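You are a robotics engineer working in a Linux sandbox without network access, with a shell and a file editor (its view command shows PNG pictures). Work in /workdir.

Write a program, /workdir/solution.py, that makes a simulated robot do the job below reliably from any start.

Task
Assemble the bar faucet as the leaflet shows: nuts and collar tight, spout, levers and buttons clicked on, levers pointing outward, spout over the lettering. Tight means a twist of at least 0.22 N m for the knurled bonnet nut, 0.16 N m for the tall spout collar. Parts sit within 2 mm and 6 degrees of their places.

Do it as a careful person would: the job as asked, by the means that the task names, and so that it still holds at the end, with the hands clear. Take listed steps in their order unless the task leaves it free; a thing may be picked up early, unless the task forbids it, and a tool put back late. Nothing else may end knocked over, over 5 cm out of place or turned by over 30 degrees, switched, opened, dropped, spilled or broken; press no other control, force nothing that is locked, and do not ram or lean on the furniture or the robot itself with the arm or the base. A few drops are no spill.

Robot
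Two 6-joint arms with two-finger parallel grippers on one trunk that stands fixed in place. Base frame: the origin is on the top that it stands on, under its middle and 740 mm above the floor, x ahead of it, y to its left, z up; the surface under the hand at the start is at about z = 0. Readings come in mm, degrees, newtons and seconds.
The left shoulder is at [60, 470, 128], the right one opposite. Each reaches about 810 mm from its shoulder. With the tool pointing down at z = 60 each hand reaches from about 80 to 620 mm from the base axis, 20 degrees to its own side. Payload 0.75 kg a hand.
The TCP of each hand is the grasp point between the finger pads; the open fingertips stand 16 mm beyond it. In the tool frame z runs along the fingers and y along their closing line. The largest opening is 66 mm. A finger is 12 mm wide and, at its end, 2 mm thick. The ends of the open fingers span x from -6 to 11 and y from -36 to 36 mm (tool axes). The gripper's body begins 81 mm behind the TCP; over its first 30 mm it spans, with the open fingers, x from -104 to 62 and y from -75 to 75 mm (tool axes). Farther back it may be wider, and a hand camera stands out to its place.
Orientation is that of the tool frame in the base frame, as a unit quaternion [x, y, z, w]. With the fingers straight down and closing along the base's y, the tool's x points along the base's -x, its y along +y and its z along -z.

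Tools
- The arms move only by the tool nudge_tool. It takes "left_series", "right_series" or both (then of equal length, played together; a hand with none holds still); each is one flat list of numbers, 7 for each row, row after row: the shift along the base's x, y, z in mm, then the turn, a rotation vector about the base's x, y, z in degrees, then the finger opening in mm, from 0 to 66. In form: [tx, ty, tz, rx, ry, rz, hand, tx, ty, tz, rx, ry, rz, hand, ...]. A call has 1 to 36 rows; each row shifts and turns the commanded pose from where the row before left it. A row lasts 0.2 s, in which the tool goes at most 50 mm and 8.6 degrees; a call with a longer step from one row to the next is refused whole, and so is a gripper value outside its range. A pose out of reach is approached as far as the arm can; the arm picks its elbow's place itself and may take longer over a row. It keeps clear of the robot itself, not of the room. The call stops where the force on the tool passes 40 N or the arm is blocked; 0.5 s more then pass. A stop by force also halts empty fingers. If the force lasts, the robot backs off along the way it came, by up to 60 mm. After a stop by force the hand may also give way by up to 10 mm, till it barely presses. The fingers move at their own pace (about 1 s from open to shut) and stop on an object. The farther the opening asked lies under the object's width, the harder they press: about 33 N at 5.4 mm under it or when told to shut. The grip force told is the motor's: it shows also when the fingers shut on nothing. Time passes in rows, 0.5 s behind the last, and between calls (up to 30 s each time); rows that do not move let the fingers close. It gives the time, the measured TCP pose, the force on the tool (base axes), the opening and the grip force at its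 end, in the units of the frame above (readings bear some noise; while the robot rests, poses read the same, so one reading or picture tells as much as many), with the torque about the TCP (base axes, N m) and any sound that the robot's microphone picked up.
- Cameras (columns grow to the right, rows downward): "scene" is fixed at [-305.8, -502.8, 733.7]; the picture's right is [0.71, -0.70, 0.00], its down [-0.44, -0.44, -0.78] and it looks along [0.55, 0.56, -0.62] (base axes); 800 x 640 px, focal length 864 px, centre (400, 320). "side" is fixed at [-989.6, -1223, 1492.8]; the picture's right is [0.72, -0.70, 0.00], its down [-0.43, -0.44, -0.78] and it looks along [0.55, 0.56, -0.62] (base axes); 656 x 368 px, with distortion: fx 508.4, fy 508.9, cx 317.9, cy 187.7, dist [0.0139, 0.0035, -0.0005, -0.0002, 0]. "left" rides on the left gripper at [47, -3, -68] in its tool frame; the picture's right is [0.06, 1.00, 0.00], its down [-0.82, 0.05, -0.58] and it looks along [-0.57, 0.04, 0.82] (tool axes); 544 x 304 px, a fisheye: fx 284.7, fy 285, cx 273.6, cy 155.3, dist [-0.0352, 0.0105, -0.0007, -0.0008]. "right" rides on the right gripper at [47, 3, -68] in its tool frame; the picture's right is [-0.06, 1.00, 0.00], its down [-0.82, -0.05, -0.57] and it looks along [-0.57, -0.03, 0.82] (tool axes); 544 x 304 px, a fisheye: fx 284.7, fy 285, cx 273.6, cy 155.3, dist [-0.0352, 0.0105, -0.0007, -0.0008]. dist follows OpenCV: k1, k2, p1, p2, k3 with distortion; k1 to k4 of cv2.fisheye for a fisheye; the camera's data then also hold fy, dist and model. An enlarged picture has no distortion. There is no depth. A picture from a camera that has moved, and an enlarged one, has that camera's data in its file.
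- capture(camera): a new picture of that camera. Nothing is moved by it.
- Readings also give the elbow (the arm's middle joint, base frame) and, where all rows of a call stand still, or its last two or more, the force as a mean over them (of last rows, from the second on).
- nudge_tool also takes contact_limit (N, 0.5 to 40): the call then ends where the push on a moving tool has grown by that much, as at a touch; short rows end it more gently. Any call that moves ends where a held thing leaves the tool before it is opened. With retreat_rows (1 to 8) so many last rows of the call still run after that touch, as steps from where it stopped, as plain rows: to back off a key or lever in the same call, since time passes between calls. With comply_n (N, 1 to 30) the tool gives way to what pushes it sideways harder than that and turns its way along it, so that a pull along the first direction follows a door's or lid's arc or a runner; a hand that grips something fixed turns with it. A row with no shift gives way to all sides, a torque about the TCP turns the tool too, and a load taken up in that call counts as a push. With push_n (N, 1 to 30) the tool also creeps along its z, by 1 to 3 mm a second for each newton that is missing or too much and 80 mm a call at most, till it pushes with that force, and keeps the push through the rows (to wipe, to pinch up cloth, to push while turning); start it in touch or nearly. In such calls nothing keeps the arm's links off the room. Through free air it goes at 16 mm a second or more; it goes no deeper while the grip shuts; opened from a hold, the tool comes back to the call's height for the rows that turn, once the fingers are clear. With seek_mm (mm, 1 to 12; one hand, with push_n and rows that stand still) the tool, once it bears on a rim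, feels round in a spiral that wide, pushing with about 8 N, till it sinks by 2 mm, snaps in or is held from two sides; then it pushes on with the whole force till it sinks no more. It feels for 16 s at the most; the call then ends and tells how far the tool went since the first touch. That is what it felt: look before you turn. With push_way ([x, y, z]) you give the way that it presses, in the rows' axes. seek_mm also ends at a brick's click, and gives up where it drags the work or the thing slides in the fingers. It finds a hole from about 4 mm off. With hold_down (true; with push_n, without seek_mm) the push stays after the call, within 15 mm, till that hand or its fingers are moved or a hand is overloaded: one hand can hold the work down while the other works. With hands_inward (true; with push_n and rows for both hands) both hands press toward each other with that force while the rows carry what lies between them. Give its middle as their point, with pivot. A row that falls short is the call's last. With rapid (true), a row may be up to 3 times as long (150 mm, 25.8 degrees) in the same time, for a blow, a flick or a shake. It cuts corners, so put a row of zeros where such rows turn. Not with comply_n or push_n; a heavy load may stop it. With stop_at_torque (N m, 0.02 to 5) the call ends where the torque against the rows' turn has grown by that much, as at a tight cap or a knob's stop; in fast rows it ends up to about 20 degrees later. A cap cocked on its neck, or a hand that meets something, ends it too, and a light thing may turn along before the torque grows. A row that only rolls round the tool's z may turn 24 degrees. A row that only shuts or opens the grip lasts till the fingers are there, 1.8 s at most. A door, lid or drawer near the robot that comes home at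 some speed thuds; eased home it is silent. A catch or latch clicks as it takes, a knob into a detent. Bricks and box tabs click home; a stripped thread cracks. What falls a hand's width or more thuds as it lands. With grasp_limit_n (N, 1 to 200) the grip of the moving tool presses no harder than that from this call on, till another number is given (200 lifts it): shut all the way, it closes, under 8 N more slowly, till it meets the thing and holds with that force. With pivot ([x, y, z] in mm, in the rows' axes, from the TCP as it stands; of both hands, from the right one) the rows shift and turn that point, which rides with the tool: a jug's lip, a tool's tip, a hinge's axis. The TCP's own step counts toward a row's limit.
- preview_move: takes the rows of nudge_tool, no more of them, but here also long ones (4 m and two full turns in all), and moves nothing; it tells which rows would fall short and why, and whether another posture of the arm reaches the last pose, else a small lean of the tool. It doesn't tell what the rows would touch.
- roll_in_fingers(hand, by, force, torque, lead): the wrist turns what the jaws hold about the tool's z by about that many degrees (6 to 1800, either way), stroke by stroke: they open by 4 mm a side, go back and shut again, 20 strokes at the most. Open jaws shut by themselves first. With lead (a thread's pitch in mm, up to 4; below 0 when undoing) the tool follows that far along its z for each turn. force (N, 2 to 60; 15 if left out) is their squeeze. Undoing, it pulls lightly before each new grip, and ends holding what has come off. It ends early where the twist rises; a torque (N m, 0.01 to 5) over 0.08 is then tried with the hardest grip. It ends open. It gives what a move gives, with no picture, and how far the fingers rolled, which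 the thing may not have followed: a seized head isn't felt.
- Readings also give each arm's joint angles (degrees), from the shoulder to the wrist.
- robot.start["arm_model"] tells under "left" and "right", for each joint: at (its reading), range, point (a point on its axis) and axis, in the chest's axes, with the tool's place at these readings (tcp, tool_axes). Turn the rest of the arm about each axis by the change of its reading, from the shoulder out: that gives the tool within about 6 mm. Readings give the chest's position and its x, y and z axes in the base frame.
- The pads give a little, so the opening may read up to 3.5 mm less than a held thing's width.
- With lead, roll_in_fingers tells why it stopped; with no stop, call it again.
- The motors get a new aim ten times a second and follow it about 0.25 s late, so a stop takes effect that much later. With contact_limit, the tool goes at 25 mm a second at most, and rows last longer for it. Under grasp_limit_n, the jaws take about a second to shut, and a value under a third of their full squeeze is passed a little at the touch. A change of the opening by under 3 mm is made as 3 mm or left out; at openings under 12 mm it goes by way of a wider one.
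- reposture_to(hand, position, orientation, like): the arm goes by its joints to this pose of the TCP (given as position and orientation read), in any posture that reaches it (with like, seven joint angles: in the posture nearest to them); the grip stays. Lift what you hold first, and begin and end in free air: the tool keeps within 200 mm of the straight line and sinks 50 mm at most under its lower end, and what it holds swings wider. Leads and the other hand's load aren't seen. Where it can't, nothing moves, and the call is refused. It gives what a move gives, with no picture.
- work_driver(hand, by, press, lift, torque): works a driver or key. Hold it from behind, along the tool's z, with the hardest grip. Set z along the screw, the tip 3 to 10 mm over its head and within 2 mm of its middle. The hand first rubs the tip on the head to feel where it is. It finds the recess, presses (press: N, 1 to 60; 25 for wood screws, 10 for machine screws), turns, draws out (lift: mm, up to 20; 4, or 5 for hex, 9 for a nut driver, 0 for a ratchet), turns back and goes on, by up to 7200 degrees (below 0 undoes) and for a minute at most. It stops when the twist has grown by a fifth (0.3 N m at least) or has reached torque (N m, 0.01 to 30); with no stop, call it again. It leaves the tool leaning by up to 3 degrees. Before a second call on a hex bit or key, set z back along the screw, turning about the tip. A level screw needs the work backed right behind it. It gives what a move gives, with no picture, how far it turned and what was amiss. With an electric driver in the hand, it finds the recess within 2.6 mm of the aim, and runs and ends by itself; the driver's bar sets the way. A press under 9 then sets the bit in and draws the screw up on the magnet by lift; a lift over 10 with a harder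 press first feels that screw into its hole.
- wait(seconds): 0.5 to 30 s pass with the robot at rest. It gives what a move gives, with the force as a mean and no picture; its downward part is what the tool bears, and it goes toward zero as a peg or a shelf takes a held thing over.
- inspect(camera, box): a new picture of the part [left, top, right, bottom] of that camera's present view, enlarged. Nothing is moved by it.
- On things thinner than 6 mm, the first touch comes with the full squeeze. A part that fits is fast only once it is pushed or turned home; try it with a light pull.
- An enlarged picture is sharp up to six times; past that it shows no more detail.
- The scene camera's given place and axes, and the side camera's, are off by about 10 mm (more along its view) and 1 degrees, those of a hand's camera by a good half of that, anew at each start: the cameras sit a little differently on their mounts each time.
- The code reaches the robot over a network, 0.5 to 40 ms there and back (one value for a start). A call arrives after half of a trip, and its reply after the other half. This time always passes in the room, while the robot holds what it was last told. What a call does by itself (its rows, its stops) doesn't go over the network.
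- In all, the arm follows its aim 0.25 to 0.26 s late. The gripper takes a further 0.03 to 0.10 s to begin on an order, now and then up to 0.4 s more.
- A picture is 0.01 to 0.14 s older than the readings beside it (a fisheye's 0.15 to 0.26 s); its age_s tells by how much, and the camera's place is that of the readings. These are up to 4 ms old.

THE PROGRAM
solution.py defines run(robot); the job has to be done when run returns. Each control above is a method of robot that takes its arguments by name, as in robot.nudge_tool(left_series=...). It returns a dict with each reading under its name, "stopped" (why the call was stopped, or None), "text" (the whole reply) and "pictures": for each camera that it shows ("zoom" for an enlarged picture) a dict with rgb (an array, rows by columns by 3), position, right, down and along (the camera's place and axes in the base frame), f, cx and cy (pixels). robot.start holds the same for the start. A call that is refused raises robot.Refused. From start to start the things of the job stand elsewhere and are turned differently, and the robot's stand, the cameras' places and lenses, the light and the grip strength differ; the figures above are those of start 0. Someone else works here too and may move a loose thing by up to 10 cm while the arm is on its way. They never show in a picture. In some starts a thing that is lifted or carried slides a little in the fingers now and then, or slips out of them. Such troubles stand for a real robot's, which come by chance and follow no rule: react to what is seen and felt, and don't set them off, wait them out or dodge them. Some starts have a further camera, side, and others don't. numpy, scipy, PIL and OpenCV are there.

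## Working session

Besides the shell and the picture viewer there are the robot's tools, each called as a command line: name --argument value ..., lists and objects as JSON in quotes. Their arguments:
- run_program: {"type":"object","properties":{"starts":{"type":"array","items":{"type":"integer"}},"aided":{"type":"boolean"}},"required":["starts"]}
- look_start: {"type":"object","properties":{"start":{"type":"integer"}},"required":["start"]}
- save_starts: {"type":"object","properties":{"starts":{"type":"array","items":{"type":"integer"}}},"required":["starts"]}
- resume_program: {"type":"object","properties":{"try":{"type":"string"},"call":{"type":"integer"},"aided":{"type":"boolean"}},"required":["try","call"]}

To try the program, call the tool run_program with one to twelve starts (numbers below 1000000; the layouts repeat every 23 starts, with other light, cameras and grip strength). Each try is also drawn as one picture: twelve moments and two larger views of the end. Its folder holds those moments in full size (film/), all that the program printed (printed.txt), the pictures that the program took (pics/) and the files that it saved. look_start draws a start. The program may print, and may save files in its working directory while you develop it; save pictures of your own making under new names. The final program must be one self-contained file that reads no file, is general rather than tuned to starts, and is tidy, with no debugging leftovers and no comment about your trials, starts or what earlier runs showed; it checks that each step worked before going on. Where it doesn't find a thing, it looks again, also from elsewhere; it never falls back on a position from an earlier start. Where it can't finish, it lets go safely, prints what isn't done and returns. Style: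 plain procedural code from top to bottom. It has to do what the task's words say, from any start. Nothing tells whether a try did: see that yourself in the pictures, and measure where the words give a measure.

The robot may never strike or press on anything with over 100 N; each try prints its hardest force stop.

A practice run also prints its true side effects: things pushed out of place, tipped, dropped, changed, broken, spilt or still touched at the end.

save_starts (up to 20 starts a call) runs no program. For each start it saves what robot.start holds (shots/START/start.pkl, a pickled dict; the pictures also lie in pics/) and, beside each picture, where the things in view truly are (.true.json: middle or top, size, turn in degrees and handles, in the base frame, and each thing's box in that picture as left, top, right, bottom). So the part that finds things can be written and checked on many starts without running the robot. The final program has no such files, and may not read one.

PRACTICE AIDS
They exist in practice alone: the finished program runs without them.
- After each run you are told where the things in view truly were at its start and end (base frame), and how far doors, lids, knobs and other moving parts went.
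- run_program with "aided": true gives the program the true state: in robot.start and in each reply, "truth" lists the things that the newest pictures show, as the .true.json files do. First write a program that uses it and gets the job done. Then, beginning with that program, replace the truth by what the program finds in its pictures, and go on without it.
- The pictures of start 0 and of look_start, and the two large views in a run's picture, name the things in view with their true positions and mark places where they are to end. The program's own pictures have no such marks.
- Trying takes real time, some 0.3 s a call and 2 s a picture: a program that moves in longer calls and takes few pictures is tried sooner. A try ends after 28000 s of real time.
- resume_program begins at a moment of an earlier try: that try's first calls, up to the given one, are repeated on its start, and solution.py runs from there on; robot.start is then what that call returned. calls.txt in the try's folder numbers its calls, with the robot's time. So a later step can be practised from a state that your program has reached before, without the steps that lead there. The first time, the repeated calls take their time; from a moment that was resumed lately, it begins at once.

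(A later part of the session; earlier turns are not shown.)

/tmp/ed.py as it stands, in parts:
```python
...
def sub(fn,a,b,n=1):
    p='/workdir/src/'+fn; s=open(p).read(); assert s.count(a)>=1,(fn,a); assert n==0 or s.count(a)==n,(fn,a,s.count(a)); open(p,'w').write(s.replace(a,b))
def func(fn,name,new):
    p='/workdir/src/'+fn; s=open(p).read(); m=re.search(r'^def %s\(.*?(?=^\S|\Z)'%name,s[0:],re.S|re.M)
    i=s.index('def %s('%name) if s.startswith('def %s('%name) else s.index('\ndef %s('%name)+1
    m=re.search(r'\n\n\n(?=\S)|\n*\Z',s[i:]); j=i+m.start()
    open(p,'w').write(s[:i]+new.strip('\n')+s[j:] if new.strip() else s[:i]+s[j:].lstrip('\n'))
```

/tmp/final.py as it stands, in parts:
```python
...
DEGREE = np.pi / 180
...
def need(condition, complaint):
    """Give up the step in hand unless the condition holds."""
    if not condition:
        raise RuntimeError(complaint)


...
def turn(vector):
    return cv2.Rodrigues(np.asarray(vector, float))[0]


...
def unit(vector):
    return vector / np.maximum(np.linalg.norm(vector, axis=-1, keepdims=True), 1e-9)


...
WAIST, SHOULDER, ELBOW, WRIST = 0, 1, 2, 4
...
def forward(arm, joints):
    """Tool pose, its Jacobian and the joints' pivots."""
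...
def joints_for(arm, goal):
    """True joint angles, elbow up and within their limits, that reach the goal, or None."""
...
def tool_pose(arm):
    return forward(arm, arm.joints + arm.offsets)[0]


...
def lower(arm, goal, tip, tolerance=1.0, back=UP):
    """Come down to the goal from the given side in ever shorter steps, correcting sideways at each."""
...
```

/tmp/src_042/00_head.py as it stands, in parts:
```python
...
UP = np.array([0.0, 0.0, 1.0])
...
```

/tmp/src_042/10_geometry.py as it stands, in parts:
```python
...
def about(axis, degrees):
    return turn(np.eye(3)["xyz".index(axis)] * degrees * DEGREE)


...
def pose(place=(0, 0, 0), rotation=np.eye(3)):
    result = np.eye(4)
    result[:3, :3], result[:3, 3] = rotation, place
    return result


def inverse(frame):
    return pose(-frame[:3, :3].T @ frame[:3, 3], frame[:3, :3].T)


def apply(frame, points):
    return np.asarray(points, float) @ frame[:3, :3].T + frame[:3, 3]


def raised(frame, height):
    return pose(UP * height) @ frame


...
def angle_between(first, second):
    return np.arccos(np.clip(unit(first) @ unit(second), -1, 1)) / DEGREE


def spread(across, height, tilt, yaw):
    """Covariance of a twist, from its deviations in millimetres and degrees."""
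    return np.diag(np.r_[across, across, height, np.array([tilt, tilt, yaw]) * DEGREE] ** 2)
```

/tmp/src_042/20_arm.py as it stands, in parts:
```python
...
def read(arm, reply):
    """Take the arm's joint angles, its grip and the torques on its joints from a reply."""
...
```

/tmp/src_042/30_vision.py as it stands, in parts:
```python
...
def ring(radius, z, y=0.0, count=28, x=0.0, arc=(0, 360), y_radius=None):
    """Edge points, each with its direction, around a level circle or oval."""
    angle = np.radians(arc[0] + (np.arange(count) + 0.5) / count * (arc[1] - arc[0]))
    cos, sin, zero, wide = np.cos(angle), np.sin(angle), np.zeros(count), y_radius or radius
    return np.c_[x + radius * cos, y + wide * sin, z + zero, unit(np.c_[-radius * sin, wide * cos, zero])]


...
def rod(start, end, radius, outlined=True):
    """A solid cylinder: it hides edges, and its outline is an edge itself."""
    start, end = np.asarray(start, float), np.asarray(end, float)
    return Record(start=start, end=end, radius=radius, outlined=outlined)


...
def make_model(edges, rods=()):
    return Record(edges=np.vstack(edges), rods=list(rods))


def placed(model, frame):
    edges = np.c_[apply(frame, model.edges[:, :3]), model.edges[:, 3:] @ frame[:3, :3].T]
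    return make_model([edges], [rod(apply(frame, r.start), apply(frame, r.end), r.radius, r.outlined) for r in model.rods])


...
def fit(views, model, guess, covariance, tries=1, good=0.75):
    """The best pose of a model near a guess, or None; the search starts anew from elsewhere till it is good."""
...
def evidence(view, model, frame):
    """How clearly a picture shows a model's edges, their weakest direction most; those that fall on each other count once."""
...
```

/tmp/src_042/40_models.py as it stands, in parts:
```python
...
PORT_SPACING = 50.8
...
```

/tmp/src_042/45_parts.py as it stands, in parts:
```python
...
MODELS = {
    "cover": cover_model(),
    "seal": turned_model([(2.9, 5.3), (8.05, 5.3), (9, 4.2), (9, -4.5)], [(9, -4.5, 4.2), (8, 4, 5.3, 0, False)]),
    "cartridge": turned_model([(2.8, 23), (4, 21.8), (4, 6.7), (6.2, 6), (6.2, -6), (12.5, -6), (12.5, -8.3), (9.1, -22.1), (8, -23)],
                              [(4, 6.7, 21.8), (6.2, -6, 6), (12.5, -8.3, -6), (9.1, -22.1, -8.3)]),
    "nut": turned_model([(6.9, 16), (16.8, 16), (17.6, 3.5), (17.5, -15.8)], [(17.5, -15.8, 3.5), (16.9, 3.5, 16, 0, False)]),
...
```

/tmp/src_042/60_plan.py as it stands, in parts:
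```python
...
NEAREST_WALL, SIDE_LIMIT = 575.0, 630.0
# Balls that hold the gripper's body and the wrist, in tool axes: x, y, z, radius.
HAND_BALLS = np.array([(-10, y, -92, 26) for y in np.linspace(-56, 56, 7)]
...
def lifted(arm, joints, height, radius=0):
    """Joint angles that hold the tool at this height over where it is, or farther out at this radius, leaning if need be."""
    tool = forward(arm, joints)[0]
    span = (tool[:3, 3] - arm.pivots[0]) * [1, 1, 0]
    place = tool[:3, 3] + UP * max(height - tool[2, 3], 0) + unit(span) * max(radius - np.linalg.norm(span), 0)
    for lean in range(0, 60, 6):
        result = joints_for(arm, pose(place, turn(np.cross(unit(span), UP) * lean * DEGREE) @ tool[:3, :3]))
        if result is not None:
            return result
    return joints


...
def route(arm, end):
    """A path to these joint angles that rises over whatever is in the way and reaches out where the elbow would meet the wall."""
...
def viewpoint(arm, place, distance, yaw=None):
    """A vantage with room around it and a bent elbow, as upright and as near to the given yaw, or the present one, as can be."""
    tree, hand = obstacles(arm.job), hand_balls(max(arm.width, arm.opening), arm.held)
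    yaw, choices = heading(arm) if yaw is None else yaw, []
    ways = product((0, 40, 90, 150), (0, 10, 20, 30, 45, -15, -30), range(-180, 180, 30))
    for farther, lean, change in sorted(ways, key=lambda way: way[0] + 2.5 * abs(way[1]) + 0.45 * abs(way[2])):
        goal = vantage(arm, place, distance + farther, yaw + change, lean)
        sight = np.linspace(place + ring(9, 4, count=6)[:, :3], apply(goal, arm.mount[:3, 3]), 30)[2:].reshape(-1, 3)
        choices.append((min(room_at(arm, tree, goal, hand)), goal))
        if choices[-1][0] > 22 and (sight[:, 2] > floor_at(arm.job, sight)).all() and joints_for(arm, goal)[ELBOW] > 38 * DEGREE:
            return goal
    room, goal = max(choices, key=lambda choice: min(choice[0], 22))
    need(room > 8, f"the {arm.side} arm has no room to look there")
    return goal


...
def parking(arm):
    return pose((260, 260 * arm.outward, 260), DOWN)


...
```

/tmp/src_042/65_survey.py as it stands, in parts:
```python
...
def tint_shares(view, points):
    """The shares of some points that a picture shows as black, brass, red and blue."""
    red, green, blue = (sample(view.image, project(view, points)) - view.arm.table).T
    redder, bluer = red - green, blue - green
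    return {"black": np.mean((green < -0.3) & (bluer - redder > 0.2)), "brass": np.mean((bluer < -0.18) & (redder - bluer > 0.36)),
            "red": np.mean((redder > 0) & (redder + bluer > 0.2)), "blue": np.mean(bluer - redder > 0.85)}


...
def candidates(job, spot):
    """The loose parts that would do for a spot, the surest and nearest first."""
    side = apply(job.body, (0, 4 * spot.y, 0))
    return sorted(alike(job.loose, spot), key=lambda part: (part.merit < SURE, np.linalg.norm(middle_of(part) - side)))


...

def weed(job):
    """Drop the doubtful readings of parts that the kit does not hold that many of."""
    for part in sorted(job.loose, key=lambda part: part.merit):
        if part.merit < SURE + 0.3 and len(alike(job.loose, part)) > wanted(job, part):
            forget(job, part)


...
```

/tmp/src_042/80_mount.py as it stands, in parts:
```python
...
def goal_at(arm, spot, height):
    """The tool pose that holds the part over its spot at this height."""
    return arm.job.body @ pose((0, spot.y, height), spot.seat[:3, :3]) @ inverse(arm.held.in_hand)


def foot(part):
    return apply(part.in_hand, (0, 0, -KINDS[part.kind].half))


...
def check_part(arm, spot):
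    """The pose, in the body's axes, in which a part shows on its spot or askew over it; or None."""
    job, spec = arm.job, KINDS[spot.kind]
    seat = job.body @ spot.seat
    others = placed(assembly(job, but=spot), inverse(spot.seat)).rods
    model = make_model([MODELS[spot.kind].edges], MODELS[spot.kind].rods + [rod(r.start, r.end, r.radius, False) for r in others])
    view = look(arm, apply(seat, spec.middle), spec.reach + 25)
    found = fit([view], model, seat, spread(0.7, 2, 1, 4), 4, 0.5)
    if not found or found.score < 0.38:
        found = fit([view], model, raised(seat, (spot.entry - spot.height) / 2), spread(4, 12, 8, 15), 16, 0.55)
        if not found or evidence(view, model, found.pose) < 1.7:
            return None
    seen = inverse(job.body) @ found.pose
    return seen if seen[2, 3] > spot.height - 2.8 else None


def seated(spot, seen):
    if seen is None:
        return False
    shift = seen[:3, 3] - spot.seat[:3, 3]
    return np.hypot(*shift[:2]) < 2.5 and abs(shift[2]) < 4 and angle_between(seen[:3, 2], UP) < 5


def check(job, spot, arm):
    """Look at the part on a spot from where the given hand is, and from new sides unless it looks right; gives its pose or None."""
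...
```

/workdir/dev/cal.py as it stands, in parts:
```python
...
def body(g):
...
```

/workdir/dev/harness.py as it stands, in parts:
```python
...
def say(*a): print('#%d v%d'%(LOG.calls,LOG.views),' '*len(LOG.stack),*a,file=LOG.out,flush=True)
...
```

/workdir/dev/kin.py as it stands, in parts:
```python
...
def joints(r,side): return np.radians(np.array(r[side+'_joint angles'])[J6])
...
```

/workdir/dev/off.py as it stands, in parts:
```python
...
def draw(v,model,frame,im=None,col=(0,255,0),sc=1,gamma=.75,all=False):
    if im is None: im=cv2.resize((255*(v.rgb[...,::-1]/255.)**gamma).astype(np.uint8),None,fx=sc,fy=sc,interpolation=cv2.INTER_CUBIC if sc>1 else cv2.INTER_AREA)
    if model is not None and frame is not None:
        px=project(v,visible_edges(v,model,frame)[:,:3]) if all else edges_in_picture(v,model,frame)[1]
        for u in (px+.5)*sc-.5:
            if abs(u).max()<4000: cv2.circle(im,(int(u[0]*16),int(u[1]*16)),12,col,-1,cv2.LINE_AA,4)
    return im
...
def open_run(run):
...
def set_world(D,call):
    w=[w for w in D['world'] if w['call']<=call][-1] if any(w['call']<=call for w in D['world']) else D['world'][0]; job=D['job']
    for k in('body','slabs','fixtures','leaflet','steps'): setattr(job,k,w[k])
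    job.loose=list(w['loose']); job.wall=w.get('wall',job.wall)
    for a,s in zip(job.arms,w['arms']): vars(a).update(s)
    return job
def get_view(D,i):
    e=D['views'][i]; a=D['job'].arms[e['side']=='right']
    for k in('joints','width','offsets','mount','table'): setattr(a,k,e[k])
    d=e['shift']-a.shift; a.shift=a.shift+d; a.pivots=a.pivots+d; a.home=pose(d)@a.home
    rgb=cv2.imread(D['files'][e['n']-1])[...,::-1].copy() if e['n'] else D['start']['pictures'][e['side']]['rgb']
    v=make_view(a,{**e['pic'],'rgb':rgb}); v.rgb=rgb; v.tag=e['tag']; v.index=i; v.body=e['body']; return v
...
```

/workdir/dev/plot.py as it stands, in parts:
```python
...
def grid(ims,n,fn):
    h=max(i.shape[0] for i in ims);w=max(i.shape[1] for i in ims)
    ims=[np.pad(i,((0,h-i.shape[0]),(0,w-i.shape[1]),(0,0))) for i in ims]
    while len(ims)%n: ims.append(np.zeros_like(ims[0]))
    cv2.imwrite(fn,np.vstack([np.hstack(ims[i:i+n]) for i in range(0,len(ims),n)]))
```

View /workdir/m0.png

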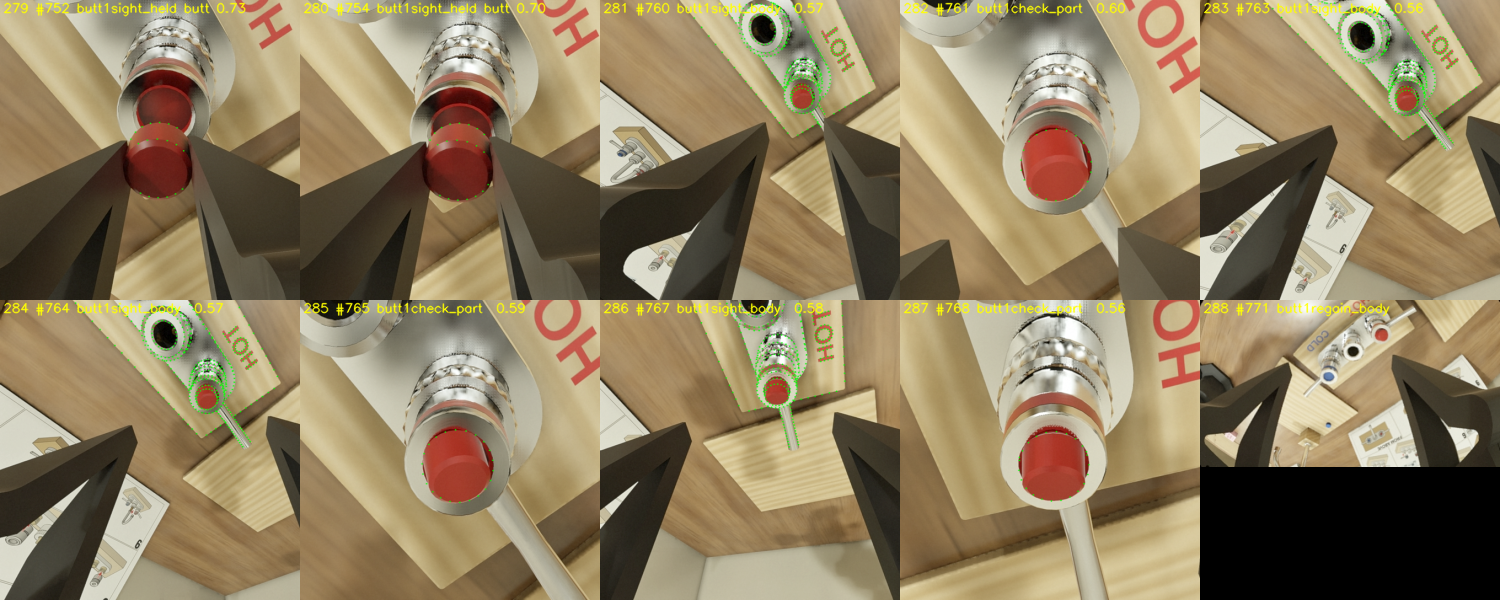

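```bash
cd /workdir; cat > /tmp/a.py <<'E'
exec(open('dev/off.py').read())
D=open_run('044_start248'); ims=[]
for i in (282,285,287):
    v=get_view(D,i); f=[f for f in D['fits'] if f['views'][-1]==i][0]; seat=f['guess']; model=f['model']; body=v.body
    for cov,h in ((spread(1,1.5,10,4),2),(spread(1.5,2,14,4),2.5)):
        g=fit([v],model,raised(seat,h),cov,8,0.55); s=inverse(body)@g.pose
        print(i,'%.2f n%d ev %.1f'%(g.score,g.count,evidence(v,model,g.pose)),s[:3,3],'up',s[:3,2],'tilt %.0f'%angle_between(s[:3,2],UP),tint_shares(v,apply(g.pose,ring(5,4.7)[:,:3]))['red'])
        ims.append(draw(v,model,g.pose)[130:430,120:420])
grid(ims,6,'m0.png')
E
python /tmp/a.py; for r in runs/04[014]_*; do grep -h -A3 "check <butt\|check  <butt" $r/log.txt | grep "fit asm.* n[0-9][0-9] " ; done | awk '{print $5}' | sort -n | head -12 | tr '\n' ' '; echo; cat runs/039_*/log.txt runs/04[014]_*/log.txt | grep -c "check_part None"; grep "check_part None" runs/039_*/log.txt runs/04[014]_*/log.txt | cut -c1-60; grep "take_again" runs/03[7-9]_*/log.txt runs/04[014]_*/log.txt | cut -c1-130
```

```text
282 0.62 n24 ev 1.5 [-0.46 50.09 45.87] up [0.12 0.44 0.89] tilt 27 1.0
282 0.63 n24 ev 1.6 [-0.55 49.91 46.37] up [0.12 0.45 0.88] tilt 28 1.0
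285 0.61 n24 ev 1.5 [-0.35 50.05 45.82] up [0.12 0.44 0.89] tilt 27 1.0
285 0.62 n24 ev 1.5 [-0.43 49.88 46.24] up [0.12 0.45 0.88] tilt 28 1.0
287 0.57 n26 ev 1.2 [ 0.03 50.69 44.94] up [0.09 0.43 0.9 ] tilt 26 1.0
287 0.56 n26 ev 1.2 [ 0.02 50.68 44.95] up [0.09 0.43 0.9 ] tilt 26 1.0
0.33 0.43 0.57 0.57 0.58 0.58 0.59 0.61 0.62 0.62 0.63 0.63 
15
runs/039_start13/log.txt:#740 v283    -> check_part None cpu
runs/039_start16/log.txt:#603 v240    -> check_part None cpu
runs/039_start17/log.txt:#728 v278    -> check_part None cpu
runs/039_start18/log.txt:#600 v234    -> check_part None cpu
runs/040_start34/log.txt:#720 v279    -> check_part None cpu
runs/041_start108/log.txt:#692 v265    -> check_part None cp
runs/041_start109/log.txt:#730 v283    -> check_part None cp
runs/041_start109/log.txt:#733 v285    -> check_part None cp
runs/044_start243/log.txt:#488 v220    -> check_part None cp
runs/044_start243/log.txt:#491 v222    -> check_part None cp
runs/044_start245/log.txt:#594 v231    -> check_part None cp
runs/044_start248/log.txt:#582 v231    -> check_part None cp
runs/044_start248/log.txt:#761 v283    -> check_part None cp
runs/044_start248/log.txt:#765 v286    -> check_part None cp
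runs/044_start248/log.txt:#768 v288    -> check_part None cp
runs/041_start109/log.txt:#1722 v844   take_again  <spout 0> [ 0.1 -0.3 28.1] tilt 0 yaw -4
runs/041_start110/log.txt:#889 v329   take_again  <lever -1> [  0.2 -50.7  30.5] tilt 0 yaw -82
runs/041_start111/log.txt:#1244 v505   take_again  <spout 0> [-0.4  0.2 26.3] tilt 1 yaw 1
```

View /workdir/m0.png

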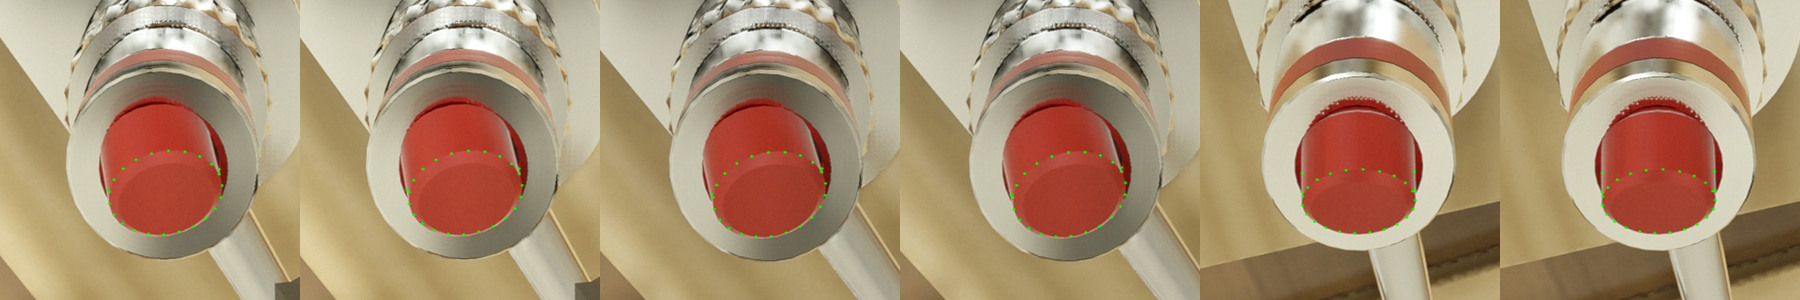

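```bash
cd /workdir; cat > /tmp/a.py <<'E'
exec(open('dev/off.py').read())
out=[]
for d in sorted(glob.glob('runs/040_*'))[:8]+sorted(glob.glob('runs/044_*')):
    D=open_run(os.path.basename(d)); job=D['job']
    for tag,port in (('leve1:',1),('leve-1:',-1)):
        idx=[i for i,e in enumerate(D['views']) if e['tag'].startswith(tag) and e['tag'].endswith('check_part')]
        if not idx: continue
        v=get_view(D,idx[-1]); seatb=pose((0,port*PORT_SPACING,44)); seat=v.body@seatb
        lev=placed(MODELS['lever'],inverse(seatb)@pose((0,port*PORT_SPACING,29),about('z',90*port)))
        model=make_model([MODELS['button'].edges],MODELS['button'].rods+[rod(r.start,r.end,r.radius,False) for r in lev.rods])
        row=[]
        for h,cov in ((0,spread(0.7,2,1,4)),(2,spread(1,1.5,14,4))):
            g=fit([v],model,raised(seat,h),cov,6,0.55); s=inverse(seat)@g.pose
            row.append('%.2f xy %.1f dz %4.1f tilt %2.0f'%(g.score,np.hypot(*s[:2,3]),s[2,3],angle_between(s[:3,2],UP)))
        print(d[5:],port,' | '.join(row))
E
python /tmp/a.py; ./lg 044_start245 392 403 170; grep -h "sink" runs/039_*/log.txt runs/04[04]_*/log.txt | grep -E " w 1[45]\.[0-9] " | sed 's/.*\[ *\([-0-9.]*\) *\([-0-9.]*\) *\([-0-9.]*\) *\] tilt.*/\1 \2 \3/' | awk '{y=$2>0?$2-50.8:$2+50.8; printf "%.1f\n", sqrt($1*$1+y*y)}' | sort -n | tail -12 | tr '\n' ' '
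```

```text
040_start31 1 0.74 xy 1.0 dz -3.5 tilt  0 | 0.77 xy 0.9 dz  0.9 tilt 26
040_start31 -1 0.68 xy 0.8 dz -4.4 tilt  0 | 0.68 xy 1.5 dz -0.0 tilt 24
040_start32 1 0.68 xy 1.0 dz -3.9 tilt  0 | 0.72 xy 0.4 dz  0.8 tilt 36
040_start32 -1 0.75 xy 0.8 dz -3.3 tilt  0 | 0.74 xy 1.6 dz  0.5 tilt 15
040_start33 1 0.69 xy 0.7 dz -3.2 tilt  0 | 0.75 xy 1.2 dz  1.4 tilt 18
040_start33 -1 0.82 xy 0.8 dz -3.8 tilt  0 | 0.75 xy 1.9 dz  0.1 tilt 13
040_start34 1 0.69 xy 0.9 dz -3.4 tilt  0 | 0.79 xy 0.9 dz  0.8 tilt 25
040_start34 -1 0.70 xy 0.8 dz -4.4 tilt  0 | 0.73 xy 1.8 dz -0.6 tilt 10
040_start36 1 0.67 xy 0.8 dz -4.1 tilt  0 | 0.76 xy 0.6 dz  0.7 tilt 30
040_start36 -1 0.84 xy 0.9 dz -3.6 tilt  0 | 0.68 xy 1.4 dz  0.5 tilt 21
040_start40 1 0.73 xy 0.8 dz -3.1 tilt  0 | 0.70 xy 1.2 dz  1.0 tilt 19
040_start40 -1 0.75 xy 0.7 dz -3.9 tilt  0 | 0.66 xy 1.1 dz  0.3 tilt 22
040_start42 1 0.70 xy 0.7 dz -3.1 tilt  0 | 0.73 xy 1.4 dz  0.8 tilt 13
040_start42 -1 0.73 xy 0.9 dz -4.0 tilt  0 | 0.74 xy 1.8 dz -0.5 tilt 11
040_start45 1 0.67 xy 0.6 dz -4.0 tilt  0 | 0.72 xy 0.9 dz  0.9 tilt 22
040_start45 -1 0.63 xy 0.7 dz -4.6 tilt  0 | 0.60 xy 0.8 dz  0.4 tilt 24
044_start234 1 0.65 xy 0.9 dz -4.5 tilt  0 | 0.74 xy 0.8 dz  0.6 tilt 28
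044_start234 -1 0.70 xy 1.2 dz -3.9 tilt  0 | 0.68 xy 0.4 dz  0.1 tilt 35
044_start242 1 0.63 xy 0.6 dz -4.3 tilt  0 | 0.73 xy 1.8 dz  0.2 tilt  8
044_start242 -1 0.76 xy 0.8 dz -3.4 tilt  0 | 0.72 xy 1.7 dz  0.9 tilt 19
044_start243 1 0.69 xy 0.9 dz -3.9 tilt  0 | 0.80 xy 2.0 dz -0.6 tilt  7
044_start243 -1 0.82 xy 0.9 dz -3.1 tilt  0 | 0.72 xy 1.4 dz  1.0 tilt 20
044_start245 1 0.67 xy 0.9 dz -3.8 tilt  0 | 0.72 xy 0.8 dz  1.0 tilt 28
044_start245 -1 0.70 xy 0.7 dz -4.2 tilt  0 | 0.70 xy 1.1 dz  0.7 tilt 26
044_start248 1 0.73 xy 0.9 dz -3.8 tilt  0 | 0.78 xy 0.6 dz  0.7 tilt 30
044_start248 -1 0.79 xy 0.8 dz -3.9 tilt  0 | 0.71 xy 1.5 dz  0.1 tilt 21
#396 v188 -> take_hold w 33.9 tq [0. -2.7 -0.1 -0.1 0.1 0. ]
#398 v189 fit nut 0.66 n69 moved [-0.4 0.7 0.1 -0.1 -0. 0. ]
#398 v189 -> sight_held True [4. 0. 12.7] z [-0. 0. -10.]
#399 v189 !! stopped in row 23 (right hand): the force on the tool passed its limit at 40 N (the readings are from after the stop)
#400 v190 fit asm 0.63 n196 moved [0.9 -0.3 -1.3 -0.1 -0. 0.2]
#400 v190 -> sight_body [298.5 -34.6 71.1] tilt 0 yaw 2
#401 v191 fit nut 0.62 n68 moved [0. 0.1 -0. 0.3 -0.1 0. ]
#401 v191 -> sight_held True [3.9 0. 12.7] z [0. 0. -10.]
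0.8 0.8 0.9 0.9 0.9 0.9 0.9 1.2 1.2 1.3 1.3 1.9 
```

```bash
cd /workdir; cat > /tmp/a.py <<'E'
exec(open('dev/off.py').read())
rows=[];stops=[]
for d in sorted(glob.glob('runs/039_*')+glob.glob('runs/04[014]_*')):
    D=open_run(os.path.basename(d)); mv={m['call']:m for m in D['move']}
    for l in open(d+'/log.txt'):
        m=re.match(r'#(\d+) .*-> sink (\w+) \[(.*?)\]',l)
        if m and int(m[1]) in mv:
            e=mv[int(m[1])]; side='left' if 'left_series' in e['args'] else 'right'; p=np.array(m[3].split(),float); port=round(p[1]/50.8)
            rows.append((e['tag'][:4],side,port,e['reply'][side+'_joint angles'][3],np.hypot(p[0],p[1]-50.8*port),m[2]=='True'))
    for e in D['move']:
        if e['reply']['stopped'] and '40 N' in str(e['reply']['stopped']) and 'start101' not in d and 'start110' not in d:
            side='left' if 'left_series' in e['args'] else 'right'; stops.append((d[5:],e['tag'][:32],e['reply'][side+'_joint angles'][3]))
for lo,hi in((0,36),(36,40),(40,45),(45,55),(55,70),(70,180)):
    e=np.array([r[4] for r in rows if lo<=r[3]<hi and r[0]!='cove'])
    if len(e): print(lo,hi,len(e),np.percentile(e,[50,90,100]),'fails',sum(not r[5] for r in rows if lo<=r[3]<hi),sorted({r[0] for r in rows if lo<=r[3]<hi}) if hi<46 else '')
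for s in stops: print(s)
E
python /tmp/a.py
```

```text
36 40 9 [0.58 0.74 0.81] fails 0 ['seal']
40 45 5 [0.61 0.84 0.85] fails 0 ['butt', 'seal']
45 55 50 [0.5 0.9 1.9] fails 0 
55 70 174 [0.45 0.82 1.75] fails 1 
70 180 276 [0.51 1.01 2.7 ] fails 11 
('039_start19', 'leve-1:click_on/press_home', 64.9)
('040_start31', 'butt-1:click_on/press_home', 84.5)
('040_start68', 'coll0:fetch/examine', 37.9)
('041_start102', 'coll0:fetch/find', 37.1)
('041_start107', 'seal1:fetch/take_hold', 35.1)
('041_start107', 'seal1:recover/free_hand', 36.6)
('044_start245', 'nut1:bring_over/bring_over', 36.8)
('044_start245', 'leve-1:click_on/press_home', 82.0)
('044_start248', 'butt1:carry_out/check', 29.8)
```

```bash
cd /workdir; cat > /tmp/e.py <<'E'
exec(open('dev/ed.py').read())
sub('60_plan.py','''# Balls that hold the gripper's body''','''# With the elbow straighter than this, the joints' friction reads as a large force.
BENT = 40 * DEGREE
# Balls that hold the gripper's body''')
sub('60_plan.py','[ELBOW] > 38 * DEGREE:','[ELBOW] > BENT:')
sub('60_plan.py','''    for lean in range(0, 60, 6):
        result = joints_for(arm, pose(place, turn(np.cross(unit(span), UP) * lean * DEGREE) @ tool[:3, :3]))
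        if result is not None:
            return result
    return joints
''','''    ways = [joints_for(arm, pose(place, turn(np.cross(unit(span), UP) * lean * DEGREE) @ tool[:3, :3])) for lean in range(0, 60, 5)]
    return max((way for way in ways if way is not None), key=lambda way: min(way[ELBOW], joints[ELBOW] - DEGREE, BENT), default=joints)
''')
sub('80_mount.py','''    if not found or found.score < 0.38:
        found = fit([view], model, raised(seat, (spot.entry''','''    if spot.kind == "button" and not (found and found.score > 0.38):
        found = fit([view], model, raised(seat, 2), spread(1, 1.5, 14, 4), 8, 0.55)
    if not (found and found.score > 0.38):
        found = fit([view], model, raised(seat, (spot.entry''')
func('80_mount.py','seated','''
def seated(spot, seen):
    """Whether a part is seen to sit on its spot. A button may be cocked in its hollow, as pressing will right it."""
    if seen is None:
        return False
    shift, tilt = seen[:3, 3] - spot.seat[:3, 3], 45 if spot.kind == "button" and spot.presses < 2 else 5
    return np.hypot(*shift[:2]) < 2.5 and abs(shift[2]) < 4 and angle_between(seen[:3, 2], UP) < tilt
''')
sub('65_survey.py','''    weed(job)
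    need(candidates(job, spot), f"no''','''    weed(job)
    # A part that was brought to its spot and is nowhere else may be there after all.
    spot.on = spot.seat is not None and not candidates(job, spot)
    need(candidates(job, spot), f"no''')
E
python /tmp/e.py; cat src/*.py > /tmp/final.py; python dev/lint.py /tmp/final.py
cat > dev/xaim.py <<'E'

# ======== practice only: aim wrongly on purpose
MAX_TROUBLES=30
_k=int(os.getcwd().rsplit('start',1)[1]); _r=np.random.default_rng(_k)
_all=[('cover',0),('seal',1),('cartridge',1),('nut',1),('collar',0),('lever',1),('seal',0),('cartridge',-1),('nut',-1),('lever',-1),('seal',-1),('spout',0)]
WRONG={('button',1),('button',-1),*(_all[(_k+j)%12] for j in (0,3,6,9)),_all[(_k+1)%12]}
_sink=sink
def sink(arm,spot,*a):
    key=(spot.kind,round(spot.y/50))
    if key not in WRONG: return _sink(arm,spot,*a)
    WRONG.discard(key); job=arm.job; off=about('z',_r.uniform(0,360))[:,0]*_r.uniform(1.4,2.8); say('INJECT aim',key,off)
    job.body=pose(off)@job.body; lower(arm,goal_at(arm,spot,spot.entry+2),foot(arm.held),0.8)
    r=_sink(arm,spot,*a); job.body=pose(-off)@job.body
    return r
E
cat > /tmp/a.py <<'E'
exec(open('dev/off.py').read())
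D=open_run('044_start248'); job=set_world(D,740); a=job.arms[1]
for c in (749,757,759):
    read(a,[m for m in D['move'] if m['call']<=c][-1]['reply']); q=a.joints+a.offsets; z=tool_pose(a)[2,3]
    for h in (0,z+60,210,290):
        r=lifted(a,q,h); print(c,round(h),'elbow %.0f -> %.0f'%(q[2]/DEGREE,r[2]/DEGREE),'lean %.0f'%angle_between(forward(a,r)[0][:3,2],-UP))
    t=time.time(); p=route(a,joints_for(a,parking(a))); print(len(p),min(j[2] for j in p)/DEGREE,time.time()-t)
E
python /tmp/a.py; ./mk dev/xaim.py
```

```text
unused top {'run'}
attrs never read {None}
long lines []
749 0 elbow 88 -> 88 lean 0
749 123 elbow 88 -> 82 lean 0
749 210 elbow 88 -> 68 lean 0
749 290 elbow 88 -> 45 lean 0
11 89.15077340605274 0.06878423690795898
757 0 elbow 48 -> 48 lean 1
757 193 elbow 48 -> 42 lean 5
757 210 elbow 48 -> 48 lean 9
757 290 elbow 48 -> 41 lean 19
14 48.35425143338268 0.32366943359375
759 0 elbow 29 -> 29 lean 1
759 253 elbow 29 -> 32 lean 9
759 210 elbow 29 -> 37 lean 4
759 290 elbow 29 -> 41 lean 19
13 32.68698140126035 0.07854127883911133
```

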